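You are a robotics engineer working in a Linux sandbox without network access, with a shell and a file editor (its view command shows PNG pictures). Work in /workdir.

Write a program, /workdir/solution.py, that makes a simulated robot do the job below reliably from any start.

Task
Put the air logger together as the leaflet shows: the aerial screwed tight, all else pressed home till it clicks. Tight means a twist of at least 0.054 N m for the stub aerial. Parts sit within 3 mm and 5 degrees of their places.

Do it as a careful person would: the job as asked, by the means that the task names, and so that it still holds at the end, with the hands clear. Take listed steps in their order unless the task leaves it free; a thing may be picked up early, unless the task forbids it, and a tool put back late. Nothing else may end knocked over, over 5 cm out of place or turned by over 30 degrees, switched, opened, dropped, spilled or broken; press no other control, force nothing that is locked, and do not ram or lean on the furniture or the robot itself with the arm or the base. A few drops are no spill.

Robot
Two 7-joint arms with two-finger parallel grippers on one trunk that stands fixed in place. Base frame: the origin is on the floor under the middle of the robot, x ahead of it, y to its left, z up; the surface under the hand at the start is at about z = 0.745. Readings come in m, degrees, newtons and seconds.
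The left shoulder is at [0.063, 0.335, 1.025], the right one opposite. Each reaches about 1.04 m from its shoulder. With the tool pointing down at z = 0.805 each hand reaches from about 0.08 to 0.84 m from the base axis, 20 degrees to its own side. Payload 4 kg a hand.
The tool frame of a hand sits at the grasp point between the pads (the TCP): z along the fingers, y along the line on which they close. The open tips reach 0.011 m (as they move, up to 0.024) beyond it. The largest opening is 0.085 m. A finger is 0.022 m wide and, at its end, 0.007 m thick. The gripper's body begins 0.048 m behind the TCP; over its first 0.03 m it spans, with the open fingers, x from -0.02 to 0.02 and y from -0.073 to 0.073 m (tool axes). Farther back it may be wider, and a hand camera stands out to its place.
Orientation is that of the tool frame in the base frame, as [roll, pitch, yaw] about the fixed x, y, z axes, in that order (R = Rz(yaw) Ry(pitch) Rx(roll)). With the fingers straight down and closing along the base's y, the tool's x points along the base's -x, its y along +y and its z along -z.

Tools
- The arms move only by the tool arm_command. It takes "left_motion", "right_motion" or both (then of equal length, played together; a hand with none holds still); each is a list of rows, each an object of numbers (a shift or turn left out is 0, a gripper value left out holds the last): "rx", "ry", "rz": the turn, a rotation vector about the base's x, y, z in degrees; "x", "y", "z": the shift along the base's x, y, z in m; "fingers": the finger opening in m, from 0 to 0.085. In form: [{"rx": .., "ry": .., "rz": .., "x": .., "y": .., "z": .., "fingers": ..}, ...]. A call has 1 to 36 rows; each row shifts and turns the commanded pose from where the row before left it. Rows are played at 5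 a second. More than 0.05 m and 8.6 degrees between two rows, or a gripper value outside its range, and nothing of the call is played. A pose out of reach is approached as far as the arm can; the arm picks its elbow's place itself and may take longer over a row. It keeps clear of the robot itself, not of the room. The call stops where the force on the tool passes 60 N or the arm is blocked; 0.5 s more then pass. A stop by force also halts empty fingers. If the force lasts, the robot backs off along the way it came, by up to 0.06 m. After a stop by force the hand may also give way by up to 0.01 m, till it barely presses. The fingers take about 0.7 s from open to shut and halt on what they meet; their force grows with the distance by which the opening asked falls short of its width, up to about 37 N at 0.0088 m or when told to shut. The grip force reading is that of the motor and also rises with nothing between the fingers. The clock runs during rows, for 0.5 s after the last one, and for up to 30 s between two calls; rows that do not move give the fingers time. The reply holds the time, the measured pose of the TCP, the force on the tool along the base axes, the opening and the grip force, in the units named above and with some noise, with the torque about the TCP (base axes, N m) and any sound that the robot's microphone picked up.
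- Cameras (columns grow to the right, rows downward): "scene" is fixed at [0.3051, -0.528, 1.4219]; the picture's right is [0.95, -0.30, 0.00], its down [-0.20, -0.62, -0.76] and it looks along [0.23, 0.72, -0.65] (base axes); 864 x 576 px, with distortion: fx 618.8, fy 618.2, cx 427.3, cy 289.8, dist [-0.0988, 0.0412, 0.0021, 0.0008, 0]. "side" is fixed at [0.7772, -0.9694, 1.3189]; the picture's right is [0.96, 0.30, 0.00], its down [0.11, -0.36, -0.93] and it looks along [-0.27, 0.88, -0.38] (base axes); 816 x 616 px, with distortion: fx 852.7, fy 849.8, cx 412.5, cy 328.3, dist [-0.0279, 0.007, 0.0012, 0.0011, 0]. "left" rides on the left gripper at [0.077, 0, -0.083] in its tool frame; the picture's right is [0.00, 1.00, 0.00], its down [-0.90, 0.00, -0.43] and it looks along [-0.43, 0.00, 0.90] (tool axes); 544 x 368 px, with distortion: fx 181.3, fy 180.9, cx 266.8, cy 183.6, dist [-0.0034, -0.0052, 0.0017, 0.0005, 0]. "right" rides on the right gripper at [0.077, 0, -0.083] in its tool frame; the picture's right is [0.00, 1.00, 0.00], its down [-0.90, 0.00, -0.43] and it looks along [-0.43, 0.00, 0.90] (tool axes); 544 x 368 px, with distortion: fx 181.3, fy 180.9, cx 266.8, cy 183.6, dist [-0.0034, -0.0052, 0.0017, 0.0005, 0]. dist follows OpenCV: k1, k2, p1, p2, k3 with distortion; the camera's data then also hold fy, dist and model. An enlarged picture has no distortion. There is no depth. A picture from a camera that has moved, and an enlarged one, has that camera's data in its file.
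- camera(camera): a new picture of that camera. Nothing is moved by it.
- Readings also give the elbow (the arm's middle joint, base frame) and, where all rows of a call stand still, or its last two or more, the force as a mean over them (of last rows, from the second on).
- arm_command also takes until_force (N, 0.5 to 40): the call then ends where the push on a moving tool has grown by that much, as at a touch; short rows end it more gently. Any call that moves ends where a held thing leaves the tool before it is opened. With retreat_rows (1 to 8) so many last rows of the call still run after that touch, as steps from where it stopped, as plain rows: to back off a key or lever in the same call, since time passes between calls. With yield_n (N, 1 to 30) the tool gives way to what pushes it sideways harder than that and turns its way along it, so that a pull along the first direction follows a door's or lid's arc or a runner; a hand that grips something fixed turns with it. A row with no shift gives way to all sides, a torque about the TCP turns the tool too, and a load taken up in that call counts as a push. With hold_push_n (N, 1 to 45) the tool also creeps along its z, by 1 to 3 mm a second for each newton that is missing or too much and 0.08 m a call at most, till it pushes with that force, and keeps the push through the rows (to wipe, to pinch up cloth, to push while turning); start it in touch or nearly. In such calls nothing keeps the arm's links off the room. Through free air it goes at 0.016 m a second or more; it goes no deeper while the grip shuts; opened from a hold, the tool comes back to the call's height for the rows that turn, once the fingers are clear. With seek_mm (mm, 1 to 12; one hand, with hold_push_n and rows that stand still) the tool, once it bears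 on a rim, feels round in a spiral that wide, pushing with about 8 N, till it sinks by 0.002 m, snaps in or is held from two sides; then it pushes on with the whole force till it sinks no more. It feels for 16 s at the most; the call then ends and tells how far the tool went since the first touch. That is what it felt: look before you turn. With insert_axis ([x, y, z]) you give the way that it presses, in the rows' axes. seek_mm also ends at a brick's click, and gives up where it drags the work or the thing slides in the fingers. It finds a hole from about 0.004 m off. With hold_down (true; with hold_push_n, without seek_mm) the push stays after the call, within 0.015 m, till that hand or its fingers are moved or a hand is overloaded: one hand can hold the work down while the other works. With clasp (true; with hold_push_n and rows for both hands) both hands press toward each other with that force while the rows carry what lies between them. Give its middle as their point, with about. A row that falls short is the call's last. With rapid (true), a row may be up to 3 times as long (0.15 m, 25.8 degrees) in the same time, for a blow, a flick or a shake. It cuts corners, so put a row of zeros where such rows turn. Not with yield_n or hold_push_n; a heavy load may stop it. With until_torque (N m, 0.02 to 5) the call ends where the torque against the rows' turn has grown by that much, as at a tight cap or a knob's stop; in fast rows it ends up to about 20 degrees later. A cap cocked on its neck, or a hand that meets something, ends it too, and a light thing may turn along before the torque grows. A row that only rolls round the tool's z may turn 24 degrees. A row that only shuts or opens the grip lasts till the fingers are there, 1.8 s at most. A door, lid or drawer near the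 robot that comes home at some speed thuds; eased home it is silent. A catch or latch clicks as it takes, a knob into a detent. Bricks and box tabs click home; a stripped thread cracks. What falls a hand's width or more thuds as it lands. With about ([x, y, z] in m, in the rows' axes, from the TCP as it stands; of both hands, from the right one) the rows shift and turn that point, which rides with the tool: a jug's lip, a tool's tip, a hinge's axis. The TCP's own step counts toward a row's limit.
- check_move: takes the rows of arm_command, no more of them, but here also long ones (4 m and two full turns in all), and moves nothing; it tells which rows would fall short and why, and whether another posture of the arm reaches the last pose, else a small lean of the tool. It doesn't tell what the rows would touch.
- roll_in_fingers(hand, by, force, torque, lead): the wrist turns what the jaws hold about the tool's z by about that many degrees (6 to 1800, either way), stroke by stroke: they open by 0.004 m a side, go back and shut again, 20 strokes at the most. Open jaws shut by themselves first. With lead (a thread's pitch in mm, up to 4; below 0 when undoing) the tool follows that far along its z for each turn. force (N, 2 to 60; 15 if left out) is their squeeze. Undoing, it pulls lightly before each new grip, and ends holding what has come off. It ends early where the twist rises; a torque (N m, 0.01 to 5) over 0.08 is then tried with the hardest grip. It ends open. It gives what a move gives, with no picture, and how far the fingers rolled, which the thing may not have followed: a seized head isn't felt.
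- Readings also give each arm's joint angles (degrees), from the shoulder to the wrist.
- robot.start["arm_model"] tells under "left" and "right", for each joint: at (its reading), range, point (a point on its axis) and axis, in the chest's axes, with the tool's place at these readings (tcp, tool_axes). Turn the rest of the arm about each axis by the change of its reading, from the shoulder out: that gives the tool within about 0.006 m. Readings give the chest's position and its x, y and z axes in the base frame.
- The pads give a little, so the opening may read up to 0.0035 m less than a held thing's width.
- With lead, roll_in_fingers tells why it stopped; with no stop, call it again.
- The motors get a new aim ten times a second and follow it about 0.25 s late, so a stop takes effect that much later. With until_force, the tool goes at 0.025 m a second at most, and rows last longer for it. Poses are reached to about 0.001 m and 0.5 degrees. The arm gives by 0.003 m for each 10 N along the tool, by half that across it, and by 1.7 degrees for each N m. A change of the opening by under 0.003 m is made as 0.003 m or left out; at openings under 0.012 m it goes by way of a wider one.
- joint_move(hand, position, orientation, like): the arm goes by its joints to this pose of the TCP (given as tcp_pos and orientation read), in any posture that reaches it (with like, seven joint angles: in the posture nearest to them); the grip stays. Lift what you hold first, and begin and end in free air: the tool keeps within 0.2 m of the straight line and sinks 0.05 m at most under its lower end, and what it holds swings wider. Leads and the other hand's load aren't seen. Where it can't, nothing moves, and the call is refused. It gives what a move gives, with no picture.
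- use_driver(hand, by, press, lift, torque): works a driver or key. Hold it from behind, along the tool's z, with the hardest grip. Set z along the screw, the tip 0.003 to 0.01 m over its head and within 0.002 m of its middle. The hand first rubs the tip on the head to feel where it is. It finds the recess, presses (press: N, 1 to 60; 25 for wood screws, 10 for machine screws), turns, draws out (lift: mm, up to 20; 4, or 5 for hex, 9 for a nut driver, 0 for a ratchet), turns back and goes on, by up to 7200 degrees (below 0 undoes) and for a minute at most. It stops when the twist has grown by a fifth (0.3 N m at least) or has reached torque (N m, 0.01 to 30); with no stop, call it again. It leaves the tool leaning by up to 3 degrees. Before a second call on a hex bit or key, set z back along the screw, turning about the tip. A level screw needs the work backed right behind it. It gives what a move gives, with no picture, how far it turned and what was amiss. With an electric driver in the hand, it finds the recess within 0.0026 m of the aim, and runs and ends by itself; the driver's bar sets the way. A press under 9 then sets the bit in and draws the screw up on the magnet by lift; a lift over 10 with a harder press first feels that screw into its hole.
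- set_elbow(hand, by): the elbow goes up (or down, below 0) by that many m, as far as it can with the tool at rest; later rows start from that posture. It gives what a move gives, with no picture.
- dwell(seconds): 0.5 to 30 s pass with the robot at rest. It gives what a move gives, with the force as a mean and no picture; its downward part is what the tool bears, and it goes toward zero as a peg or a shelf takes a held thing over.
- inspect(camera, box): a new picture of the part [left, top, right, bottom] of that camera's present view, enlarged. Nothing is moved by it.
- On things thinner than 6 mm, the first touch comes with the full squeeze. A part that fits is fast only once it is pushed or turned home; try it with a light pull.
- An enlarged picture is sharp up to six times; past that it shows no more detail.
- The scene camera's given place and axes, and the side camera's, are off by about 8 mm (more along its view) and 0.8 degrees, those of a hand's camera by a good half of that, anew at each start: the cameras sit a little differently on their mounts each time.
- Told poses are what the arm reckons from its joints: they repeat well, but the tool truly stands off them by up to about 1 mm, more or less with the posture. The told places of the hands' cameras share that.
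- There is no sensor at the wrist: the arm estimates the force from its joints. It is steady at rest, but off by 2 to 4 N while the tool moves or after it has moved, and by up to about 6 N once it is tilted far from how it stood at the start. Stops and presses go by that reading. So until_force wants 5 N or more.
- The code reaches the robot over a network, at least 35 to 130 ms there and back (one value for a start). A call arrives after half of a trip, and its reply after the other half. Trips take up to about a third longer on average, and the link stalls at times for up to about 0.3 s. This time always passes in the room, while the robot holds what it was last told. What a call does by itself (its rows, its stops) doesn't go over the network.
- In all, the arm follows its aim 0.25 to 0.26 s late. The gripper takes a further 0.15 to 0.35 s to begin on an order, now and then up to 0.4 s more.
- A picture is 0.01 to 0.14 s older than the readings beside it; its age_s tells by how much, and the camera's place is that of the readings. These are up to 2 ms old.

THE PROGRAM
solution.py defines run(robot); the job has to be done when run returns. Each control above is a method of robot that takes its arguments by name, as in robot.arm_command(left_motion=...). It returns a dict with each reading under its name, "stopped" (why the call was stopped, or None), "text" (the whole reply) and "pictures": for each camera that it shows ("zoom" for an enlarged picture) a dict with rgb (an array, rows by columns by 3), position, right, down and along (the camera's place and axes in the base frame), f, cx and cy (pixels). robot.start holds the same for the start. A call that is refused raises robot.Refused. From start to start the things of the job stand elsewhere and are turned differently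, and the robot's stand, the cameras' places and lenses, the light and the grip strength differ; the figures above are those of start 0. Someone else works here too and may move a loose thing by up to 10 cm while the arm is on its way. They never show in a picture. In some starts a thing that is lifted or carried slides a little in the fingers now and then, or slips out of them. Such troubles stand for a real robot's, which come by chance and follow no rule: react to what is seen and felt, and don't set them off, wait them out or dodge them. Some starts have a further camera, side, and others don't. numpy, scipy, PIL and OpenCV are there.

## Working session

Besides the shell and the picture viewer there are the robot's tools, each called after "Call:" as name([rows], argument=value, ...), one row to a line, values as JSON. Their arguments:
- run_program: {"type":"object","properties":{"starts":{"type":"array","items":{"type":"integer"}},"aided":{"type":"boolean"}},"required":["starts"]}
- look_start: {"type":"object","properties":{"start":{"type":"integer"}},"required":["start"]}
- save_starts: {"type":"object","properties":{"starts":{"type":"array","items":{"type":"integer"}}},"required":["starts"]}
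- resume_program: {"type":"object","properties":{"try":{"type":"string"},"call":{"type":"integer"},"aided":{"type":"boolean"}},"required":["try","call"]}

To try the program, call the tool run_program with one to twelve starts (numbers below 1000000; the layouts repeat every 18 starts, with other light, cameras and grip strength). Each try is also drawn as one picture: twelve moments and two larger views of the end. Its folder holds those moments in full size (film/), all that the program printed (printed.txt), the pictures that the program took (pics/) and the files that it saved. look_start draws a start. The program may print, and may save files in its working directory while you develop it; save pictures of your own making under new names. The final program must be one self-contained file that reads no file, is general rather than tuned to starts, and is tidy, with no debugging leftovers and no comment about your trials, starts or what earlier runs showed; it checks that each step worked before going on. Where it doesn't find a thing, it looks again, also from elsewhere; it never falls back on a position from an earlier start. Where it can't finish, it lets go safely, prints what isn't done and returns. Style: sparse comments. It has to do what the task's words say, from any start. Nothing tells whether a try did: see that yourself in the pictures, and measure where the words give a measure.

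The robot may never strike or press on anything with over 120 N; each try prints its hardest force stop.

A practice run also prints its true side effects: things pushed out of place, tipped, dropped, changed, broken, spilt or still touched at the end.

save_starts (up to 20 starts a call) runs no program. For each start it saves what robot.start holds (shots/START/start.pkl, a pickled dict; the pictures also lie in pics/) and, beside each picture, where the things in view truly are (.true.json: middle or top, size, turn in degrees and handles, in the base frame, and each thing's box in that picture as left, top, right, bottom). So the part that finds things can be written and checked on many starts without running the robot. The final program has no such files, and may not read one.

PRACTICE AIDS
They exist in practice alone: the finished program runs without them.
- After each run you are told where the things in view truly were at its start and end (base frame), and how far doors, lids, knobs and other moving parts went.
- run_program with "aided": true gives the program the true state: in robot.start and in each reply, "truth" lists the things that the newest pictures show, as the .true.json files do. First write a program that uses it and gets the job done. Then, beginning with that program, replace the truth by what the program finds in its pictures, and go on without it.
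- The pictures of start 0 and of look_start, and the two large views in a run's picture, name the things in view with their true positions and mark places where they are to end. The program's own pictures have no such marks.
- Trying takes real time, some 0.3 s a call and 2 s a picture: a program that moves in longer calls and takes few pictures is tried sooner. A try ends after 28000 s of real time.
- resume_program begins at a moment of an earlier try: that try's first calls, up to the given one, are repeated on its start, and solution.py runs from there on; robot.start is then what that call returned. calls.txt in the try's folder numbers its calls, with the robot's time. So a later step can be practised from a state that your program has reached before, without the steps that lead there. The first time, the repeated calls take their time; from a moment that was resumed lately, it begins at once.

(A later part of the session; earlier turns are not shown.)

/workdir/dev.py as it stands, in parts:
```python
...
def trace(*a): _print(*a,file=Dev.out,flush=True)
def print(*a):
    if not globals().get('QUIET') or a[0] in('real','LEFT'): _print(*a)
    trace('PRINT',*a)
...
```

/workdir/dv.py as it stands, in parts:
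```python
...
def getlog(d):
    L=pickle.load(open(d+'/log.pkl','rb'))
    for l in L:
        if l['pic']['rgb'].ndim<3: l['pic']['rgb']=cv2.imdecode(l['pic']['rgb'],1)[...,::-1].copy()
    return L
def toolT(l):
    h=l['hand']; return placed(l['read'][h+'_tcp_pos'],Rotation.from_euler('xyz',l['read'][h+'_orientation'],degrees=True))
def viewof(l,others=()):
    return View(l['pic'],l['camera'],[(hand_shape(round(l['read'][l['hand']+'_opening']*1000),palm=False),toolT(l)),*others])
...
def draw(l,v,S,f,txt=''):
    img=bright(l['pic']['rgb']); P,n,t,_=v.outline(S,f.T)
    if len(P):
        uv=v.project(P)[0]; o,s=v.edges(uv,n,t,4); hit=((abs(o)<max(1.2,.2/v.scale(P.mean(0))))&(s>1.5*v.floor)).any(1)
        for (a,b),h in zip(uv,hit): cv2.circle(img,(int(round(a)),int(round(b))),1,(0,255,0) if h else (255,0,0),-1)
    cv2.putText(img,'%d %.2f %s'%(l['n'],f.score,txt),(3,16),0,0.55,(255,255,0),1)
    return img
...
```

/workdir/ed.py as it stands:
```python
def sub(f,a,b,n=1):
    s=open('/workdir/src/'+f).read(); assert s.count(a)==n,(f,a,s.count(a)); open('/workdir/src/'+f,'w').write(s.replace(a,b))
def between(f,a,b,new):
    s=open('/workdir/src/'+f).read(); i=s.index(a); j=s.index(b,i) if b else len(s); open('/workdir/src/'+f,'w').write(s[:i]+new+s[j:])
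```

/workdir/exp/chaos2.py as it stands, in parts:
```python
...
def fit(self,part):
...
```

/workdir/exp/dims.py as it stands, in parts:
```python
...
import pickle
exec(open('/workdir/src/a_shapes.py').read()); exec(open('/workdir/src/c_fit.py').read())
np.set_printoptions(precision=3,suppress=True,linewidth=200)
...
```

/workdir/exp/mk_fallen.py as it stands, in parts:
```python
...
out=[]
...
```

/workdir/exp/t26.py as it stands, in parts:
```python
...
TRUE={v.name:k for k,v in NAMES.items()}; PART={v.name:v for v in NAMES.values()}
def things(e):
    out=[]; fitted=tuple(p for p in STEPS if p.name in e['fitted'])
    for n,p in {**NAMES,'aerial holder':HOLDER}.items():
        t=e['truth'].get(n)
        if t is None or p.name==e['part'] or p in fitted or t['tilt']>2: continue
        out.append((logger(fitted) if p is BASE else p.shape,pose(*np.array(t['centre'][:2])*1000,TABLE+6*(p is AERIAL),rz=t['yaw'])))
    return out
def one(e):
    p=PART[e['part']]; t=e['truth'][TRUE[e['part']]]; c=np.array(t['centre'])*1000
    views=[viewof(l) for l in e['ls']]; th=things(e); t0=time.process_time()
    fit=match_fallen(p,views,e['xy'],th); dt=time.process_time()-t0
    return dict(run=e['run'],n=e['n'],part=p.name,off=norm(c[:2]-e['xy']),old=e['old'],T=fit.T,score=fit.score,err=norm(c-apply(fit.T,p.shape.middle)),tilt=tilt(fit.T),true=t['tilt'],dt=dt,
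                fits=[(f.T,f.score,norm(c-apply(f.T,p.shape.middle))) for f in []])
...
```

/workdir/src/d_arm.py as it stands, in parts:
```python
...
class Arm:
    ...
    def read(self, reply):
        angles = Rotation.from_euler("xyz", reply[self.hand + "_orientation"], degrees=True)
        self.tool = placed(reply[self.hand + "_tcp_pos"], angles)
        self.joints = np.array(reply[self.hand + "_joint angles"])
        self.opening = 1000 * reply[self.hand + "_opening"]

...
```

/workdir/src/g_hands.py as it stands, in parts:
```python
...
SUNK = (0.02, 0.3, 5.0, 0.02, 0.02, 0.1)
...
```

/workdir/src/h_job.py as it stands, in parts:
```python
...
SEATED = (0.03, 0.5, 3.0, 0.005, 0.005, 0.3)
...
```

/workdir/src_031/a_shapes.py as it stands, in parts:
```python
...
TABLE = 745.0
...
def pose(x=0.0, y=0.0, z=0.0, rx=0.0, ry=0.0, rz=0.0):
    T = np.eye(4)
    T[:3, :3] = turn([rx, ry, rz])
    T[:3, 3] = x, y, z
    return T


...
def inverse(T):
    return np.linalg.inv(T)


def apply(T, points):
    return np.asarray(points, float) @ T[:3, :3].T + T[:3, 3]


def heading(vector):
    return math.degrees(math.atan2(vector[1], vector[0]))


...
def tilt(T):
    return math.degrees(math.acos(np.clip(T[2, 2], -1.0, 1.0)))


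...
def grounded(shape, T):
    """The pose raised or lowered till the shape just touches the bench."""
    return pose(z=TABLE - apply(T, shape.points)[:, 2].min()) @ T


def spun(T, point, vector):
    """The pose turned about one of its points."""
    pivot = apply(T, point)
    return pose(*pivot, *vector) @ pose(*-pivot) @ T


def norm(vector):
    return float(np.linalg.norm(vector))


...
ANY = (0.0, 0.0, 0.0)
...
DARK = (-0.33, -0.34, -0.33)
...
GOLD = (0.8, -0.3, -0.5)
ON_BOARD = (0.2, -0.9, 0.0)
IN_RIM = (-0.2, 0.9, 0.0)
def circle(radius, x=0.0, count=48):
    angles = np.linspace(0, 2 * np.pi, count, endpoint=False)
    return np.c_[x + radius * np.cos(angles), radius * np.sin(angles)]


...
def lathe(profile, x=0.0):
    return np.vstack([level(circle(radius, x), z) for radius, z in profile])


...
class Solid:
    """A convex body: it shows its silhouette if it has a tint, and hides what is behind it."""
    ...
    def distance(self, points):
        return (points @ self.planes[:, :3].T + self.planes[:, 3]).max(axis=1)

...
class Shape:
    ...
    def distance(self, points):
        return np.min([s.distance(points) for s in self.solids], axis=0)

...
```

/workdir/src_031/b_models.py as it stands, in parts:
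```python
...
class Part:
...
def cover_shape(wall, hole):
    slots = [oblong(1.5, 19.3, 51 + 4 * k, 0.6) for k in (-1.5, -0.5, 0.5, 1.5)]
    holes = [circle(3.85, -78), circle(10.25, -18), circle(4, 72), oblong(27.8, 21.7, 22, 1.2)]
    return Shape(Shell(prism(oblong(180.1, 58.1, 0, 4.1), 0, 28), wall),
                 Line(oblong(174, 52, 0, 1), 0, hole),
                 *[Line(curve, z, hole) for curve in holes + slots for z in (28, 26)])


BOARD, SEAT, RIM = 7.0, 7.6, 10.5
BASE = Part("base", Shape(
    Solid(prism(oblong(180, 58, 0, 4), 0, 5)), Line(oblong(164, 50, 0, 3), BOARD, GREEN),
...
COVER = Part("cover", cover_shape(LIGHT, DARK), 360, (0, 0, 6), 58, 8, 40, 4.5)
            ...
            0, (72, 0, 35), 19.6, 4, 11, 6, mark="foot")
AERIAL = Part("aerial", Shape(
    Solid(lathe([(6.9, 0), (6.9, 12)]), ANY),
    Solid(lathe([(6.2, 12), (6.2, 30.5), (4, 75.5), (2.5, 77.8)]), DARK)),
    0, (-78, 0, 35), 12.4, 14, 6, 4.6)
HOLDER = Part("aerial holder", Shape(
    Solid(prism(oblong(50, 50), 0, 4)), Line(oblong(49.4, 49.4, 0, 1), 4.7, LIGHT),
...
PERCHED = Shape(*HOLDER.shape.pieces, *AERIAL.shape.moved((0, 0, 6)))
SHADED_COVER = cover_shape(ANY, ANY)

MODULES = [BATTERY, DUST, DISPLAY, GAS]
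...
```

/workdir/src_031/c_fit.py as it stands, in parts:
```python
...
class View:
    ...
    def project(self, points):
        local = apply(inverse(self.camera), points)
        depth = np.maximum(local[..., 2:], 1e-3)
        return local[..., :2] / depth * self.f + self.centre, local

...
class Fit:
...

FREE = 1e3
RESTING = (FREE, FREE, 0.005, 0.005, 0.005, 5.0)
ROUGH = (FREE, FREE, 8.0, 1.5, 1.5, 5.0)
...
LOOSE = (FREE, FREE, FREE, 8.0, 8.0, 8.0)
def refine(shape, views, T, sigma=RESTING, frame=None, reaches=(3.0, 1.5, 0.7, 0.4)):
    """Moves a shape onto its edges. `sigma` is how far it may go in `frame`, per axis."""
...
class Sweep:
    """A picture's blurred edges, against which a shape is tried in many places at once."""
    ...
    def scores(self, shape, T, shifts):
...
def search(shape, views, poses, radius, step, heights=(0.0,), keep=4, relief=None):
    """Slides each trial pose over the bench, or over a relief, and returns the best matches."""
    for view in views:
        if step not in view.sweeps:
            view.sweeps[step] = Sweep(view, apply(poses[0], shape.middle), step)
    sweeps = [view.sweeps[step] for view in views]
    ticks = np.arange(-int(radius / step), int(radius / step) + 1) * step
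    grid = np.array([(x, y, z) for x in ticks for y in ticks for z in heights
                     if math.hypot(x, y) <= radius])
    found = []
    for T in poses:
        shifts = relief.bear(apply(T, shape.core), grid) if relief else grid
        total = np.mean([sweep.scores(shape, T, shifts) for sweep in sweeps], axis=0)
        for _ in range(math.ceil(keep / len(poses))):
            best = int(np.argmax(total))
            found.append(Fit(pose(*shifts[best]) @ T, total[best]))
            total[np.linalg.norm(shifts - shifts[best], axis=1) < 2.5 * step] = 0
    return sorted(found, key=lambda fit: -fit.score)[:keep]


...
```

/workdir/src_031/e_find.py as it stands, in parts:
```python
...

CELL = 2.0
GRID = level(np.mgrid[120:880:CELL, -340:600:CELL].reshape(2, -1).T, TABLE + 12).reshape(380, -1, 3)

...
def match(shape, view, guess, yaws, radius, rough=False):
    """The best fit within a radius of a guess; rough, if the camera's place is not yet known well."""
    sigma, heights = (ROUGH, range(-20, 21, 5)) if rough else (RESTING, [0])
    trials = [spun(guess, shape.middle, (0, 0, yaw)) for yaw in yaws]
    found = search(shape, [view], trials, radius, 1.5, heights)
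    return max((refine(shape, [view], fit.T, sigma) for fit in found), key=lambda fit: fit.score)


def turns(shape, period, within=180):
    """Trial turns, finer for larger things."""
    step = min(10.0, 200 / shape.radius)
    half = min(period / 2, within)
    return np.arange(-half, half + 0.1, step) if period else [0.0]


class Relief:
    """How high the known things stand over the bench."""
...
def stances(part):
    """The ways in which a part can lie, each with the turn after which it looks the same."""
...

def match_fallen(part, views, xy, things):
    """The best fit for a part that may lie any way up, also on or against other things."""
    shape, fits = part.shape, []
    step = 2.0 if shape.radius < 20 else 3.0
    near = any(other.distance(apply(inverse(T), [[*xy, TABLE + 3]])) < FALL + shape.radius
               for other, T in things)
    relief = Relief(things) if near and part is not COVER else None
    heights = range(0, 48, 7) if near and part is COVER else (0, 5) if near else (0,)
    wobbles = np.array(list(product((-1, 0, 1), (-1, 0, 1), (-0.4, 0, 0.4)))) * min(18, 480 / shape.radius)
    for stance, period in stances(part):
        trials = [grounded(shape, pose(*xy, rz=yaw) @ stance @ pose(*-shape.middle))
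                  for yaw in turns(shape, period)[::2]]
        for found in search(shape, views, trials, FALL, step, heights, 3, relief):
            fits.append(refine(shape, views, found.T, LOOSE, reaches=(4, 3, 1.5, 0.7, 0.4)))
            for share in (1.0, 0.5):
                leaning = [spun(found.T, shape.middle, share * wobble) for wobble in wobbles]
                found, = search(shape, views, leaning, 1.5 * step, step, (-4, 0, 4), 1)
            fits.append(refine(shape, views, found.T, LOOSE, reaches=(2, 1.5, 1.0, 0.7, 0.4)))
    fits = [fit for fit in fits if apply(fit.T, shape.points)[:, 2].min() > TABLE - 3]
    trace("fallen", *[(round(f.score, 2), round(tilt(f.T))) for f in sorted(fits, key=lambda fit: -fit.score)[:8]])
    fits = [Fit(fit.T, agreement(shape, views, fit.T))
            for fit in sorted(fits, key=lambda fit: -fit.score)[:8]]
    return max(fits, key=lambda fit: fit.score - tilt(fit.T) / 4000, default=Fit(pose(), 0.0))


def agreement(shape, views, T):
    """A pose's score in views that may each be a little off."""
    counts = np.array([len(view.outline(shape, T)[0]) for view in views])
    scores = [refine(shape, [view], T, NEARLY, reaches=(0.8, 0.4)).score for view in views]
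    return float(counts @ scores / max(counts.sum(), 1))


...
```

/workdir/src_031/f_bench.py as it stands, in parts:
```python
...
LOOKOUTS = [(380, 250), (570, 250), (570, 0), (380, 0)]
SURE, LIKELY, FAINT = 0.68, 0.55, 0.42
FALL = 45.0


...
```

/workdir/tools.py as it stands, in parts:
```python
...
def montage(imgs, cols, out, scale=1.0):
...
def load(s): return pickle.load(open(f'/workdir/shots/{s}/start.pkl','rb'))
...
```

```bash
cd /workdir; grep -l "fallen.pkl" exp/*.py; cat exp/t25.py; nproc; free -g | head -2; du -sh runs exp
```

```text
exp/mk_fallen.py
exp/t26.py
exp/t28.py
exp/t29.py
import sys; sys.path.insert(0,'/workdir')
from dv import *
ims=[]; keep={}
for d in sorted(glob.glob('runs/02[4-9]_*')):
    try: L=getlog(d)
    except Exception as e: print(d,e); continue
    keep[d]=L[:4]
    if not d.startswith(('runs/027','runs/029','runs/025')): continue
    row=[]
    for l in L[:2]:
        v=viewof(l); G=level(np.mgrid[250:750:2,380:700:2].reshape(2,-1).T,TABLE).reshape(250,-1,3)
        im=bright(v.sample(v.rgb,v.project(G)[0]))[::-1,::-1].copy()
        for y in (400,500,600): cv2.line(im,((700-y)//2,0),((700-y)//2,8),(255,0,0),1)
        row.append(im)
    im=np.hstack(row); cv2.putText(im,d[5:],(3,26),0,0.5,(255,255,0),1); ims.append(im)
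pickle.dump(keep,open('exp/charts.pkl','wb'))
montage(ims,5,'pics/m.png',0.95)
2
               total        used        free      shared  buff/cache   available
Mem:               3           0           3           0           0           3
5.2G	runs
708M	exp
```

```bash
cd /workdir; cat exp/mk_fallen.py; ls -la exp/*.pkl; df -h /workdir | tail -1
```

```text
import sys; sys.path.insert(0,'/workdir')
from dv import *
import re
TRUE={v.name:k for k,v in NAMES.items()}; PART={v.name:v for v in NAMES.values()}
out=[]
for d in sorted(glob.glob('runs/02[4-9]_*')+glob.glob('runs/03*')):
    try: L={l['n']:l for l in getlog(d)}
    except Exception: continue
    n=0; last=0; fitted=[]
    for line in open(d+'/trace.txt'):
        m=re.match(r'  \[(\d+)\]',line)
        if m: n=int(m.group(1))
        m=re.match(r'DONE (.*?) \[',line)
        if m and m.group(1) not in fitted: fitted.append(m.group(1))
        m=re.match(r'examine (.*?) \[ *(\S+) +(\S+) *\] (\S+)',line)
        if m:
            ls=[L[k] for k in range(max(last+1,n-8),n+2) if k in L and 'examine' in L[k]['who']][-3:]; last=n+1
            if len(ls)<2: continue
            tr=ls[-1]['truth']; name=m.group(1)
            if TRUE[name] not in tr: continue
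            ls=[{k:v for k,v in l.items() if k!='fits'} for l in ls]
            out.append(dict(run=d[5:],n=n,part=name,xy=np.array([float(m.group(2)),float(m.group(3))]),old=float(m.group(4)),ls=ls,truth=tr,fitted=[f for f in fitted if f!=name]))
# thin out repeats
seen={}; keep=[]
for e in out:
    c=e['truth'][TRUE[e['part']]]['centre']; key=(e['run'],e['part'],tuple(np.round(e['xy']/25)),tuple(np.round(np.array(c)*100)))
    if key not in seen: seen[key]=1; keep.append(e)
print(len(out),len(keep)); pickle.dump(keep,open('exp/fallen.pkl','wb'))
for e in keep[:2]: print(e['truth'][TRUE[e['part']]])
-rw-r--r-- 1 agent agent    315237 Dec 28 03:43 exp/R.pkl
-rw-r--r-- 1 agent agent      9334 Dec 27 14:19 exp/ba.pkl
-rw-r--r-- 1 agent agent 102272980 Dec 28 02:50 exp/charts.pkl
-rw-r--r-- 1 agent agent       196 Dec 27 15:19 exp/d1.pkl
-rw-r--r-- 1 agent agent 577070535 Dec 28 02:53 exp/fallen.pkl
-rw-r--r-- 1 agent agent  62096315 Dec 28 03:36 exp/fallen_aerial.pkl
-rw-r--r-- 1 agent agent    161480 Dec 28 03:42 exp/r0.pkl
-rw-r--r-- 1 agent agent    146930 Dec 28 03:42 exp/r1.pkl
/dev/vda        252G  7.5G   74G  10% /
```

```bash
cd /workdir; python - <<'E'
s=open('exp/mk_fallen.py').read()
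s=s.replace("try: L={l['n']:l for l in getlog(d)}","try: L={l['n']:l for l in pickle.load(open(d+'/log.pkl','rb')) if 'examine' in l['who']}")
s=s.replace("            out.append(dict(run","            for l in ls:\n                if l['pic']['rgb'].ndim==3: l['pic']=dict(l['pic'],rgb=cv2.imencode('.jpg',l['pic']['rgb'][...,::-1],[cv2.IMWRITE_JPEG_QUALITY,97,cv2.IMWRITE_JPEG_SAMPLING_FACTOR,cv2.IMWRITE_JPEG_SAMPLING_FACTOR_444])[1])\n            out.append(dict(run")
open('exp/mk_fallen.py','w').write(s)
s=open('exp/t26.py').read()
s=s.replace("def one(e):","def viewsof(e): return [viewof(dict(l,pic=dict(l['pic'],rgb=cv2.imdecode(l['pic']['rgb'],1)[...,::-1].copy()))) for l in e['ls']]\ndef one(e):").replace("views=[viewof(l) for l in e['ls']]","views=viewsof(e)")
open('exp/t26.py','w').write(s)
E
python exp/mk_fallen.py | head -1; ls -la exp/fallen.pkl; python - <<'E'
import sys; sys.path.insert(0,'/workdir/exp')
from t26 import *
D=pickle.load(open('exp/fallen.pkl','rb'))
from collections import Counter
off=lambda e: norm(np.array(e['truth'][TRUE[e['part']]]['centre'][:2])*1000-e['xy'])
print(Counter((e['part'],off(e)<45) for e in D))
for i,e in enumerate(D):
    if e['part']=='aerial' and off(e)<80: print(i,e['run'],e['n'],round(off(e)),e['old'],e['truth']['stub aerial']['tilt'],e['truth']['stub aerial']['centre'])
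print(D[-1]['truth']['stub aerial'])
E
```

```text
762 446
-rw-r--r-- 1 agent agent 103827604 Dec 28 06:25 exp/fallen.pkl
Counter({('cover', False): 55, ('display', True): 43, ('dust sensor', True): 41, ('gas sensor', True): 41, ('battery', True): 40, ('inlet cap', True): 37, ('cover', True): 35, ('aerial', False): 33, ('menu knob', True): 22, ('gas sensor', False): 22, ('aerial', True): 22, ('battery', False): 14, ('display', False): 12, ('inlet cap', False): 12, ('menu knob', False): 9, ('dust sensor', False): 8})
47 026_start14 459 12 0.72 93 [0.489, 0.12, 0.751]
76 026_start17 521 1 0.77 0 [0.462, 0.08, 0.784]
86 026_start2 420 0 0.89 0 [0.578, -0.01, 0.79]
128 028_start1 642 1 0.91 0 [0.417, 0.002, 0.818]
140 028_start14 572 11 0.74 93 [0.49, 0.121, 0.751]
149 028_start15 495 8 0.89 0 [0.508, 0.248, 0.818]
160 028_start3 526 52 0.32 93 [0.399, 0.097, 0.751]
161 028_start3 540 14 0.9 93 [0.399, 0.097, 0.751]
223 029_start0 515 0 0.83 93 [0.681, 0.109, 0.751]
236 029_start4 525 8 0.78 93 [0.565, -0.012, 0.751]
238 029_start4 554 23 0.72 93 [0.571, -0.015, 0.751]
239 029_start4 618 50 0.44 93 [0.571, -0.015, 0.751]
240 029_start4 624 11 0.63 93 [0.571, -0.015, 0.751]
241 029_start4 674 52 0.45 93 [0.571, -0.015, 0.751]
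272 029_start5 1018 1 0.6 1 [0.391, 0.109, 0.818]
276 029_start5 1064 40 0.67 1 [0.391, 0.109, 0.818]
309 029_start9 474 44 0.3 130 [0.511, 0.195, 0.772]
310 029_start9 488 19 0.32 130 [0.511, 0.195, 0.772]
313 029_start9 520 54 0.31 130 [0.511, 0.195, 0.772]
325 030_start10 475 67 0.38 93 [0.624, 0.166, 0.751]
326 030_start10 494 13 0.36 93 [0.624, 0.166, 0.751]
327 030_start10 500 21 0.75 93 [0.624, 0.166, 0.751]
339 030_start4 877 57 0.47 93 [0.513, -0.005, 0.751]
341 030_start4 903 75 0.41 93 [0.513, -0.005, 0.751]
342 030_start4 923 53 0.8 93 [0.513, -0.005, 0.751]
352 030_start6 501 1 0.93 0 [0.637, -0.041, 0.79]
360 030_start7 511 11 0.9 93 [0.652, 0.169, 0.751]
368 030_start8 466 17 0.48 93 [0.491, 0.08, 0.751]
369 030_start8 485 15 0.7 93 [0.491, 0.08, 0.751]
422 032_start3 696 56 0.49 93 [0.455, 0.226, 0.751]
424 032_start3 721 13 0.39 93 [0.455, 0.226, 0.751]
427 032_start3 752 74 0.46 93 [0.455, 0.226, 0.751]
{'name': 'stub aerial', 'centre': [0.586, -0.112, 0.79], 'size': [0.014, 0.014, 0.078], 'yaw': 67.0, 'tilt': 0, 'foot_top_z': [0.751, 0.829]}
```

```bash
cd /workdir; cat > exp/t33.py <<'E'
import sys; sys.path.insert(0,'/workdir/exp')
from t26 import *
D=pickle.load(open('exp/fallen.pkl','rb')); S=AERIAL.shape; ims=[]
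for i in (424,326,368,310):
    e=D[i]; t=e['truth']['stub aerial']; c=np.array(t['centre'])*1000; views=viewsof(e)
    fs=[refine(S,views,pose(*c,rz=y)@pose(ry=t['tilt'])@pose(*-S.middle),LOOSE,reaches=(2,1.5,1,.7,.4)) for y in range(0,360,3)]
    f=max(fs,key=lambda f:f.score)
    sw=[Sweep(v,c,3.0) for v in views]
    coarse=np.mean([s.scores(S,f.T,np.zeros((1,3))) for s in sw])
    print(i,round(f.score,2),round(agreement(S,views,f.T),2),'err',c-apply(f.T,S.middle),'coarse',coarse,'floor',[round(v.floor,1) for v in views],'yaw',heading(f.T[:,2]))
    rel=Relief(things(e))
    for st,per in stances(AERIAL):
        tr=[grounded(S,pose(*e['xy'],rz=y)@st@pose(*-S.middle)) for y in turns(S,per)[::2]]
        print('   ',round(tilt(st)),[(round(x.score,2),round(norm(c-apply(x.T,S.middle)))) for x in search(S,views,tr,FALL,3.0,(0,5),5,rel)])
    for l,v in zip(e['ls'],views):
        l=dict(l,pic=dict(l['pic'],rgb=cv2.imdecode(l['pic']['rgb'],1)[...,::-1].copy())); im=draw(l,v,S,f)
        u=v.project(c)[0].astype(int); x0,y0=np.clip(u-[130,110],0,[544-260,368-220]); ims.append(cv2.resize(im[y0:y0+220,x0:x0+260],None,fx=1.7,fy=1.7))
montage(ims,3,'/workdir/pics/m.png',1)
E
python exp/t33.py
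```

```text
424 0.79 0.76 err [-0.59 -0.19  0.68] coarse 0.5208023118128059 floor [np.float32(0.9), np.float32(0.9), np.float32(0.9)] yaw -18.736907111431265
    0 [(np.float64(0.3), 46), (np.float64(0.3), 34), (np.float64(0.3), 41), (np.float64(0.29), 45), (np.float64(0.26), 55)]
    55 [(np.float64(0.42), 40), (np.float64(0.42), 41), (np.float64(0.41), 40), (np.float64(0.41), 40), (np.float64(0.4), 44)]
    70 [(np.float64(0.52), 39), (np.float64(0.51), 36), (np.float64(0.49), 38), (np.float64(0.49), 37), (np.float64(0.46), 16)]
    93 [(np.float64(0.68), 6), (np.float64(0.67), 6), (np.float64(0.63), 6), (np.float64(0.56), 9), (np.float64(0.48), 3)]
    115 [(np.float64(0.49), 38), (np.float64(0.49), 38), (np.float64(0.48), 15), (np.float64(0.47), 39), (np.float64(0.45), 16)]
    130 [(np.float64(0.41), 40), (np.float64(0.4), 40), (np.float64(0.4), 40), (np.float64(0.4), 40), (np.float64(0.39), 41)]
326 0.73 0.73 err [-0.18 -0.34 -0.08] coarse 0.6907056923425444 floor [np.float32(1.3), np.float32(1.2), np.float32(1.3)] yaw 117.66048996025323
    0 [(np.float64(0.23), 43), (np.float64(0.22), 63), (np.float64(0.22), 42), (np.float64(0.21), 39), (np.float64(0.21), 35)]
    55 [(np.float64(0.51), 24), (np.float64(0.45), 25), (np.float64(0.44), 25), (np.float64(0.43), 25), (np.float64(0.41), 24)]
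    70 [(np.float64(0.51), 15), (np.float64(0.48), 16), (np.float64(0.47), 17), (np.float64(0.44), 14), (np.float64(0.43), 16)]
    93 [(np.float64(0.7), 5), (np.float64(0.68), 3), (np.float64(0.68), 5), (np.float64(0.57), 3), (np.float64(0.55), 51)]
    115 [(np.float64(0.53), 15), (np.float64(0.52), 16), (np.float64(0.5), 15), (np.float64(0.46), 17), (np.float64(0.44), 49)]
    130 [(np.float64(0.52), 24), (np.float64(0.45), 25), (np.float64(0.43), 25), (np.float64(0.4), 25), (np.float64(0.39), 49)]
368 0.71 0.67 err [-0.04  0.71  0.38] coarse 0.6311757305776007 floor [np.float32(1.0), np.float32(0.9), np.float32(0.9)] yaw 151.7674130253849
    0 [(np.float64(0.37), 38), (np.float64(0.34), 34), (np.float64(0.31), 45), (np.float64(0.29), 45), (np.float64(0.27), 33)]
    55 [(np.float64(0.47), 23), (np.float64(0.46), 25), (np.float64(0.45), 26), (np.float64(0.45), 24), (np.float64(0.44), 33)]
    70 [(np.float64(0.54), 20), (np.float64(0.53), 18), (np.float64(0.51), 24), (np.float64(0.5), 24), (np.float64(0.47), 14)]
    93 [(np.float64(0.68), 4), (np.float64(0.68), 2), (np.float64(0.61), 5), (np.float64(0.6), 8), (np.float64(0.52), 1)]
    115 [(np.float64(0.55), 14), (np.float64(0.53), 14), (np.float64(0.53), 13), (np.float64(0.5), 21), (np.float64(0.5), 14)]
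    130 [(np.float64(0.44), 26), (np.float64(0.44), 22), (np.float64(0.43), 26), (np.float64(0.43), 23), (np.float64(0.41), 24)]
310 0.82 0.82 err [-0.56  0.29  0.28] coarse 0.6916123707087496 floor [np.float32(1.3), np.float32(1.2), np.float32(1.3)] yaw 1.4492216912273077
    0 [(np.float64(0.3), 20), (np.float64(0.3), 36), (np.float64(0.28), 33), (np.float64(0.28), 14), (np.float64(0.27), 28)]
    55 [(np.float64(0.58), 1), (np.float64(0.51), 2), (np.float64(0.51), 2), (np.float64(0.46), 34), (np.float64(0.4), 34)]
    70 [(np.float64(0.49), 35), (np.float64(0.48), 35), (np.float64(0.45), 4), (np.float64(0.42), 31), (np.float64(0.41), 5)]
    93 [(np.float64(0.52), 38), (np.float64(0.52), 38), (np.float64(0.41), 30), (np.float64(0.4), 29), (np.float64(0.37), 32)]
    115 [(np.float64(0.51), 5), (np.float64(0.5), 34), (np.float64(0.48), 35), (np.float64(0.44), 34), (np.float64(0.42), 5)]
    130 [(np.float64(0.68), 1), (np.float64(0.52), 1), (np.float64(0.47), 1), (np.float64(0.45), 31), (np.float64(0.42), 5)]
```

View /workdir/pics/m.png

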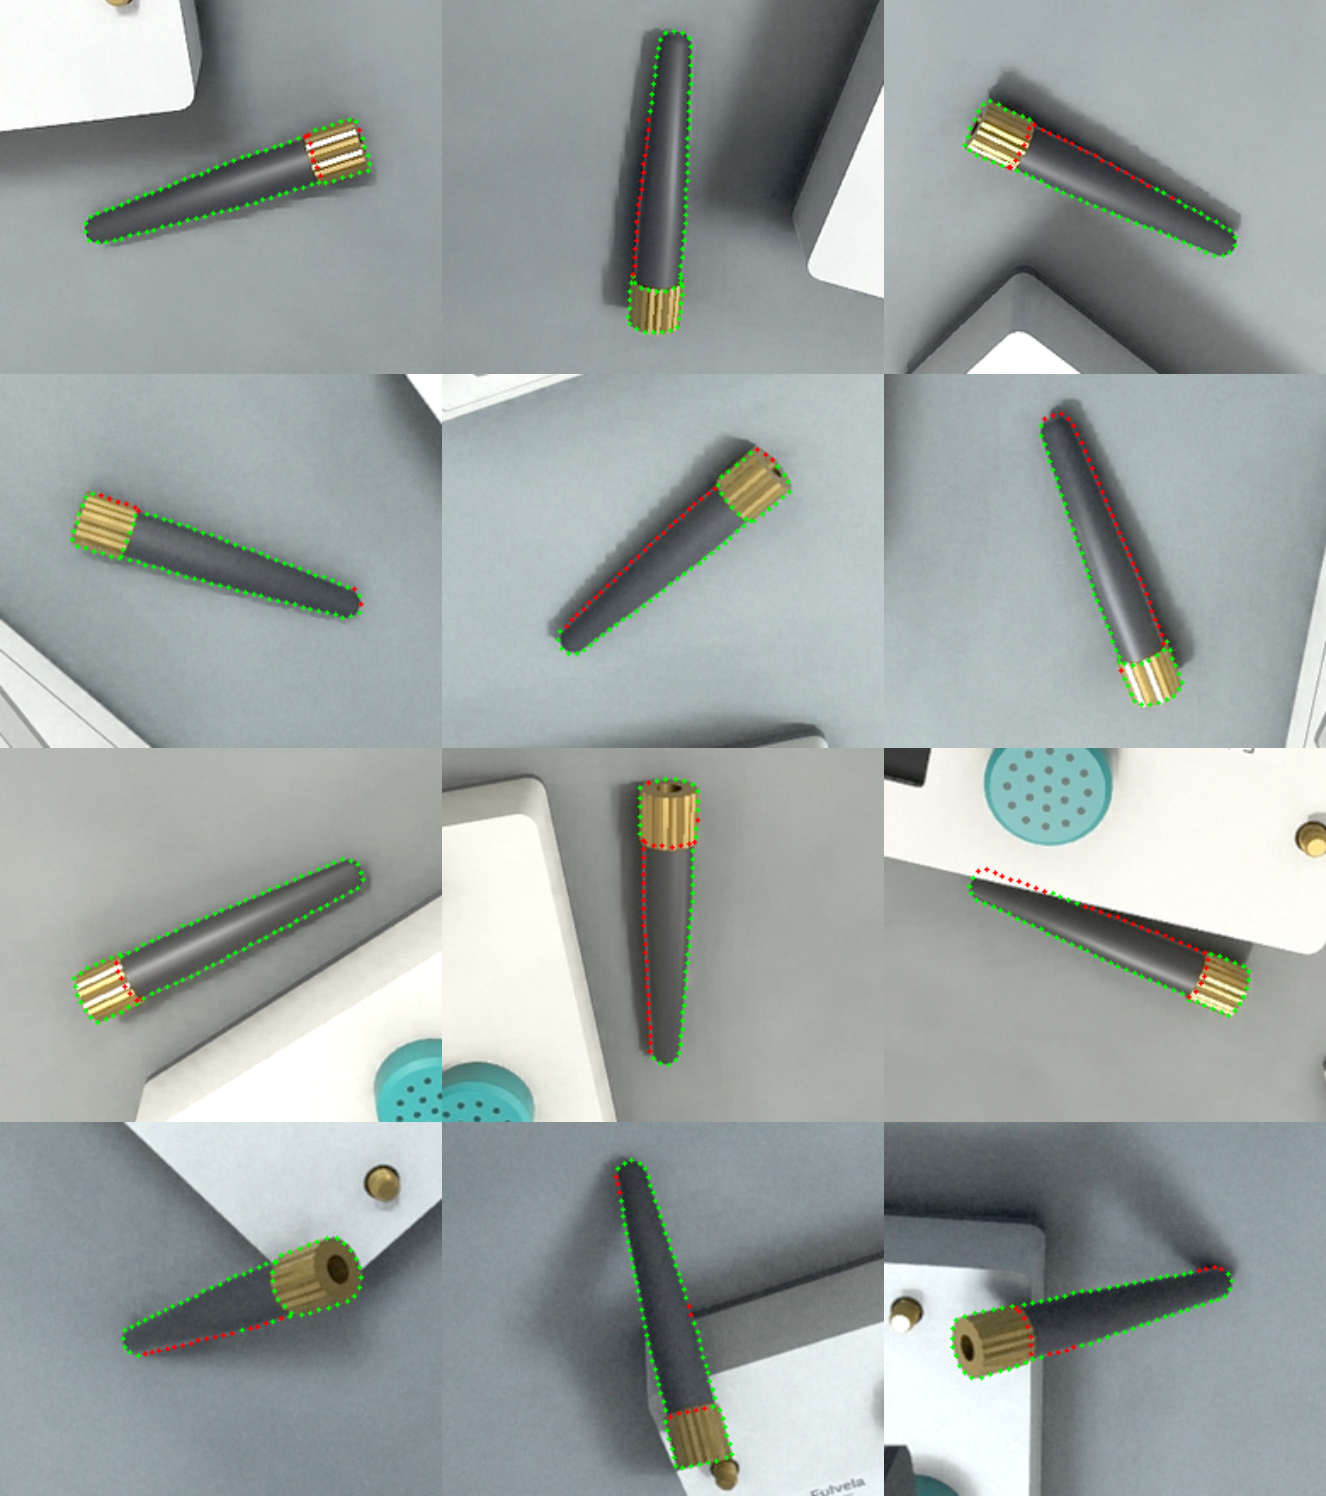

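```bash
cd /workdir; cp -r src src_032; python - <<'E'
from ed import *
between('e_find.py','def match_fallen','def agreement','''def match_fallen(part, views, xy, things):
    """The best fit for a part that may lie any way up, also on or against other things."""
    shape, fits, coarse = part.shape, [], []
    step, radius = 2.0 if shape.radius < 20 else 3.0, FALL + 20 * (part is AERIAL)
    near = any(other.distance(apply(inverse(T), [[*xy, TABLE + 3]])) < radius + shape.radius
               for other, T in things)
    relief = Relief(things) if near and part is not COVER else None
    heights = range(0, 48, 7) if near and part is COVER else (0, 5) if near else (0,)
    wobbles = np.array(list(product((-1, 0, 1), (-1, 0, 1), (-0.4, 0, 0.4)))) * min(18, 480 / shape.radius)
    for stance, period in stances(part):
        trials = [grounded(shape, pose(*xy, rz=yaw) @ stance @ pose(*-shape.middle))
                  for yaw in turns(shape, period)[::2]]
        for found in search(shape, views, trials, radius, step, heights, 3, relief):
            coarse.append(found)
            fits.append(refine(shape, views, found.T, LOOSE, reaches=(4, 3, 1.5, 0.7, 0.4)))
            for share in (1.0, 0.5):
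                leaning = [spun(found.T, shape.middle, share * wobble) for wobble in wobbles]
                found, = search(shape, views, leaning, 1.5 * step, step, (-4, 0, 4), 1)
            fits.append(refine(shape, views, found.T, LOOSE, reaches=(2, 1.5, 1.0, 0.7, 0.4)))
    if max(fit.score for fit in fits) < SURE:
        for found in best_of(coarse, 2) + best_of(fits, 1):
            for shift, yaw in product(circle(1.2 * step, count=6), turns(shape, 360)[0:1] * 0 + [-100 / shape.radius, 100 / shape.radius]):
                trial = pose(*shift) @ spun(found.T, shape.middle, (0, 0, yaw))
                fits.append(refine(shape, views, trial, LOOSE, reaches=(2, 1.5, 1.0, 0.7, 0.4)))
    fits = [fit for fit in fits if apply(fit.T, shape.points)[:, 2].min() > TABLE - 3]
    trace("fallen", *[(round(f.score, 2), round(tilt(f.T))) for f in best_of(fits, 8)])
    fits = [Fit(fit.T, agreement(shape, views, fit.T)) for fit in best_of(fits, 8)]
    return max(fits, key=lambda fit: fit.score - tilt(fit.T) / 4000, default=Fit(pose(), 0.0))


''')
sub('e_find.py','turns(shape, 360)[0:1] * 0 + [-100 / shape.radius, 100 / shape.radius]','(-100, 100)')
sub('e_find.py','(0, 0, yaw))\n                fits.append','(0, 0, yaw / shape.radius))\n                fits.append')
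sub('c_fit.py','''FREE = 1e3
''','''def best_of(fits, count):
    return sorted(fits, key=lambda fit: -fit.score)[:count]


SURE, LIKELY, FAINT = 0.68, 0.55, 0.42
FREE = 1e3
''')
sub('c_fit.py','''    return sorted(found, key=lambda fit: -fit.score)[:keep]''','''    return best_of(found, keep)''')
sub('f_bench.py','''SURE, LIKELY, FAINT = 0.68, 0.55, 0.42
FALL = 45.0
''','')
sub('e_find.py','''CELL = 2.0
''','''CELL, FALL = 2.0, 45.0
''')
E
cat > exp/t34.py <<'E'
import sys; sys.path.insert(0,'/workdir/exp')
from t26 import *
R={}
for k in (0,1): R.update(pickle.load(open(f'exp/r{k}.pkl','rb')))
for name in PART:
    rs=[(i,r) for i,r in R.items() if r['part']==name]
    if not rs: continue
    good=[r for i,r in rs if r['err']<4]; bad=[(i,r) for i,r in rs if r['err']>=4]
    print(name,len(rs),'dt %.0f'%np.mean([r['dt'] for i,r in rs]),'true lowest',np.sort([r['score'] for r in good])[:7],'false highest',np.sort([r['score'] for i,r in bad])[::-1][:6])
    print('   missed',[(i,round(r['off']),r['true'],round(r['old'],2),round(r['score'],2),round(r['err'])) for i,r in bad if r['off']<(65 if name=='aerial' else 45)])
    print('   tilt',[(r['run'],r['n'],r['true'],round(r['tilt']),round(r['score'],2)) for r in good if abs(r['tilt']-r['true'])>8 and not(PART[name].mark and abs(180-r['tilt']-r['true'])<8)])
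E
(python exp/t26.py 0 aerial & python exp/t26.py 1 aerial; wait); python exp/t34.py
```

```text
Still running in the background as job /tmp/bash_jobs.1000/ae5c95c106ab (pid 10223).
```

```bash
cat /tmp/bash_jobs.1000/ae5c95c106ab/stdout /tmp/bash_jobs.1000/ae5c95c106ab/stderr
```

```text
aerial 55 dt 24 true lowest [0.47 0.65 0.67 0.67 0.68 0.69 0.7 ] false highest [0.54 0.53 0.52 0.51 0.51 0.51]
   missed [(422, 56, 93, 0.49, 0.49, 60)]
   tilt []
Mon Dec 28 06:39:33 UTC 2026
```

```bash
cd /workdir; cat > exp/t35.py <<'E'
import sys; sys.path.insert(0,'/workdir')
from dv import *
import dv
S=AERIAL.shape
N=Shape(Solid(lathe([(6.9, 0), (6.9, 12)]), (0.6,0.1,-0.7)),S.pieces[1])
size=tuple(S.high-S.low)
for d in sorted(glob.glob('runs/031_*')):
    out=[]
    for l in pickle.load(open(d+'/log.pkl','rb')):
        fs=[f for f in l['fits'] if f['size']==size]
        if not fs: continue
        l['pic']['rgb']=cv2.imdecode(l['pic']['rgb'],1)[...,::-1].copy()
        f=max(fs,key=lambda f:f['score']); v=viewof(l); tool=toolT(l)
        if 'regauge' in l['who']: sig,fr=SUNK,tool@pose(z=19)
        elif 'standing_height' in l['who']: sig,fr=SEATED,pose(*f['T'][:3,3],rz=heading(tool[:,0]))
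        else: sig,fr=RESTING,None
        a,b=(refine(s,[v],f['T'],sig,fr) for s in (S,N))
        out.append('%s %.2f/%.2f d%.2f'%([w for w in l['who'] if w!='look'][-1][:5],a.score,b.score,norm((a.T-b.T)[:3,3])))
    print(d[-4:],' | '.join(out))
E
python exp/t35.py
```

```text
1000 disco 0.75/0.89 d0.13 | reche 0.80/0.80 d0.02 | reche 0.78/0.78 d0.03 | pick 0.76/0.76 d0.04 | regau 0.72/0.72 d0.04 | regau 0.72/0.64 d0.03 | stand 0.86/0.88 d0.01
1001 disco 0.92/0.92 d0.13 | reche 0.89/0.86 d0.10 | reche 0.87/0.84 d0.13 | pick 0.84/0.84 d0.09 | regau 0.72/0.72 d0.01 | regau 0.72/0.64 d0.04 | stand 0.87/0.88 d0.02
1002 disco 0.91/0.91 d0.27 | reche 0.86/0.83 d0.06 | reche 0.87/0.80 d0.13 | pick 0.84/0.84 d0.08 | regau 0.76/0.76 d0.10 | regau 0.72/0.68 d0.06 | stand 0.80/0.79 d0.03
1003 disco 0.90/0.92 d0.22 | reche 0.89/0.88 d0.14 | reche 0.85/0.89 d0.08 | pick 0.80/0.80 d0.09 | regau 0.72/0.72 d0.05 | regau 0.72/0.60 d0.05 | stand 0.84/0.86 d0.03
1004 disco 0.91/0.93 d0.25 | reche 0.85/0.90 d0.14 | reche 0.89/0.85 d0.16 | pick 0.87/0.77 d0.02 | regau 0.74/0.70 d0.08 | regau 0.93/0.93 d0.01 | stand 0.85/0.88 d0.04
1005 disco 0.91/0.94 d0.21 | reche 0.88/0.89 d0.06 | reche 0.83/0.85 d0.03 | pick 0.80/0.80 d0.08 | regau 0.72/0.72 d0.04 | regau 0.76/0.68 d0.03 | stand 0.88/0.90 d0.01
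1006 disco 0.96/0.93 d0.15 | reche 0.85/0.88 d0.10 | reche 0.88/0.83 d0.01 | pick 0.86/0.83 d0.04 | regau 1.00/1.00 d0.02 | regau 1.00/0.90 d0.01 | stand 0.84/0.87 d0.17
1007 disco 0.92/0.96 d0.12 | reche 0.91/0.92 d0.06 | reche 0.87/0.83 d0.23 | pick 0.84/0.84 d0.06 | regau 0.72/0.72 d0.06 | regau 0.68/0.68 d0.07 | stand 0.85/0.83 d0.05
1008 disco 0.91/0.95 d0.09
1009 disco 0.84/0.85 d0.21 | reche 0.78/0.78 d0.06 | reche 0.81/0.81 d0.04 | pick 0.76/0.76 d0.05 | regau 0.72/0.72 d0.10 | regau 0.68/0.60 d0.04 | stand 0.77/0.92 d0.25
1010 disco 0.82/0.85 d0.01 | reche 0.83/0.90 d0.01 | reche 0.84/0.86 d0.01 | pick 0.80/0.80 d0.08 | regau 0.76/0.76 d0.06 | regau 0.68/0.64 d0.04 | stand 0.88/0.93 d0.10 | stand 0.83/0.87 d0.07
1011 disco 0.87/0.90 d0.26 | reche 0.82/0.86 d0.06 | reche 0.83/0.84 d0.07 | pick 0.80/0.80 d0.06 | regau 0.72/0.72 d0.05 | regau 0.68/0.48 d0.01 | stand 0.87/0.84 d0.05
```

```bash
cd /workdir; python - <<'E'
from ed import *
sub('b_models.py','''BOARD, SEAT, RIM = 7.0, 7.6, 10.5
''','''def aerial_shape(collar):
    return Shape(Solid(lathe([(6.9, 0), (6.9, 12)]), collar),
                 Solid(lathe([(6.2, 12), (6.2, 30.5), (4, 75.5), (2.5, 77.8)]), DARK))


BOARD, SEAT, RIM = 7.0, 7.6, 10.5
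''')
sub('b_models.py','''AERIAL = Part("aerial", Shape(
    Solid(lathe([(6.9, 0), (6.9, 12)]), ANY),
    Solid(lathe([(6.2, 12), (6.2, 30.5), (4, 75.5), (2.5, 77.8)]), DARK)),
    0, (-78, 0, 35), 12.4, 14, 6, 4.6)
''','''AERIAL = Part("aerial", aerial_shape(ANY), 0, (-78, 0, 35), 12.4, 14, 6, 4.6)
''')
sub('b_models.py','''SHADED_COVER = cover_shape(ANY, ANY)
''','''SHADED_COVER, FALLEN_AERIAL = cover_shape(ANY, ANY), aerial_shape(BRASS)
''')
sub('a_shapes.py','''ON_BOARD =''','''BRASS = (0.6, 0.1, -0.7)
ON_BOARD =''')
sub('e_find.py','''    shape, fits, coarse = part.shape, [], []
''','''    shape, fits, coarse = FALLEN_AERIAL if part is AERIAL else part.shape, [], []
''')
E
(python exp/t26.py 0 aerial & python exp/t26.py 1 aerial; wait) ; python exp/t34.py
```

```text
aerial 55 dt 19 true lowest [0.66 0.66 0.66 0.69 0.7  0.72 0.73] false highest [0.49 0.49 0.48 0.47 0.45 0.45]
   missed []
   tilt []
```

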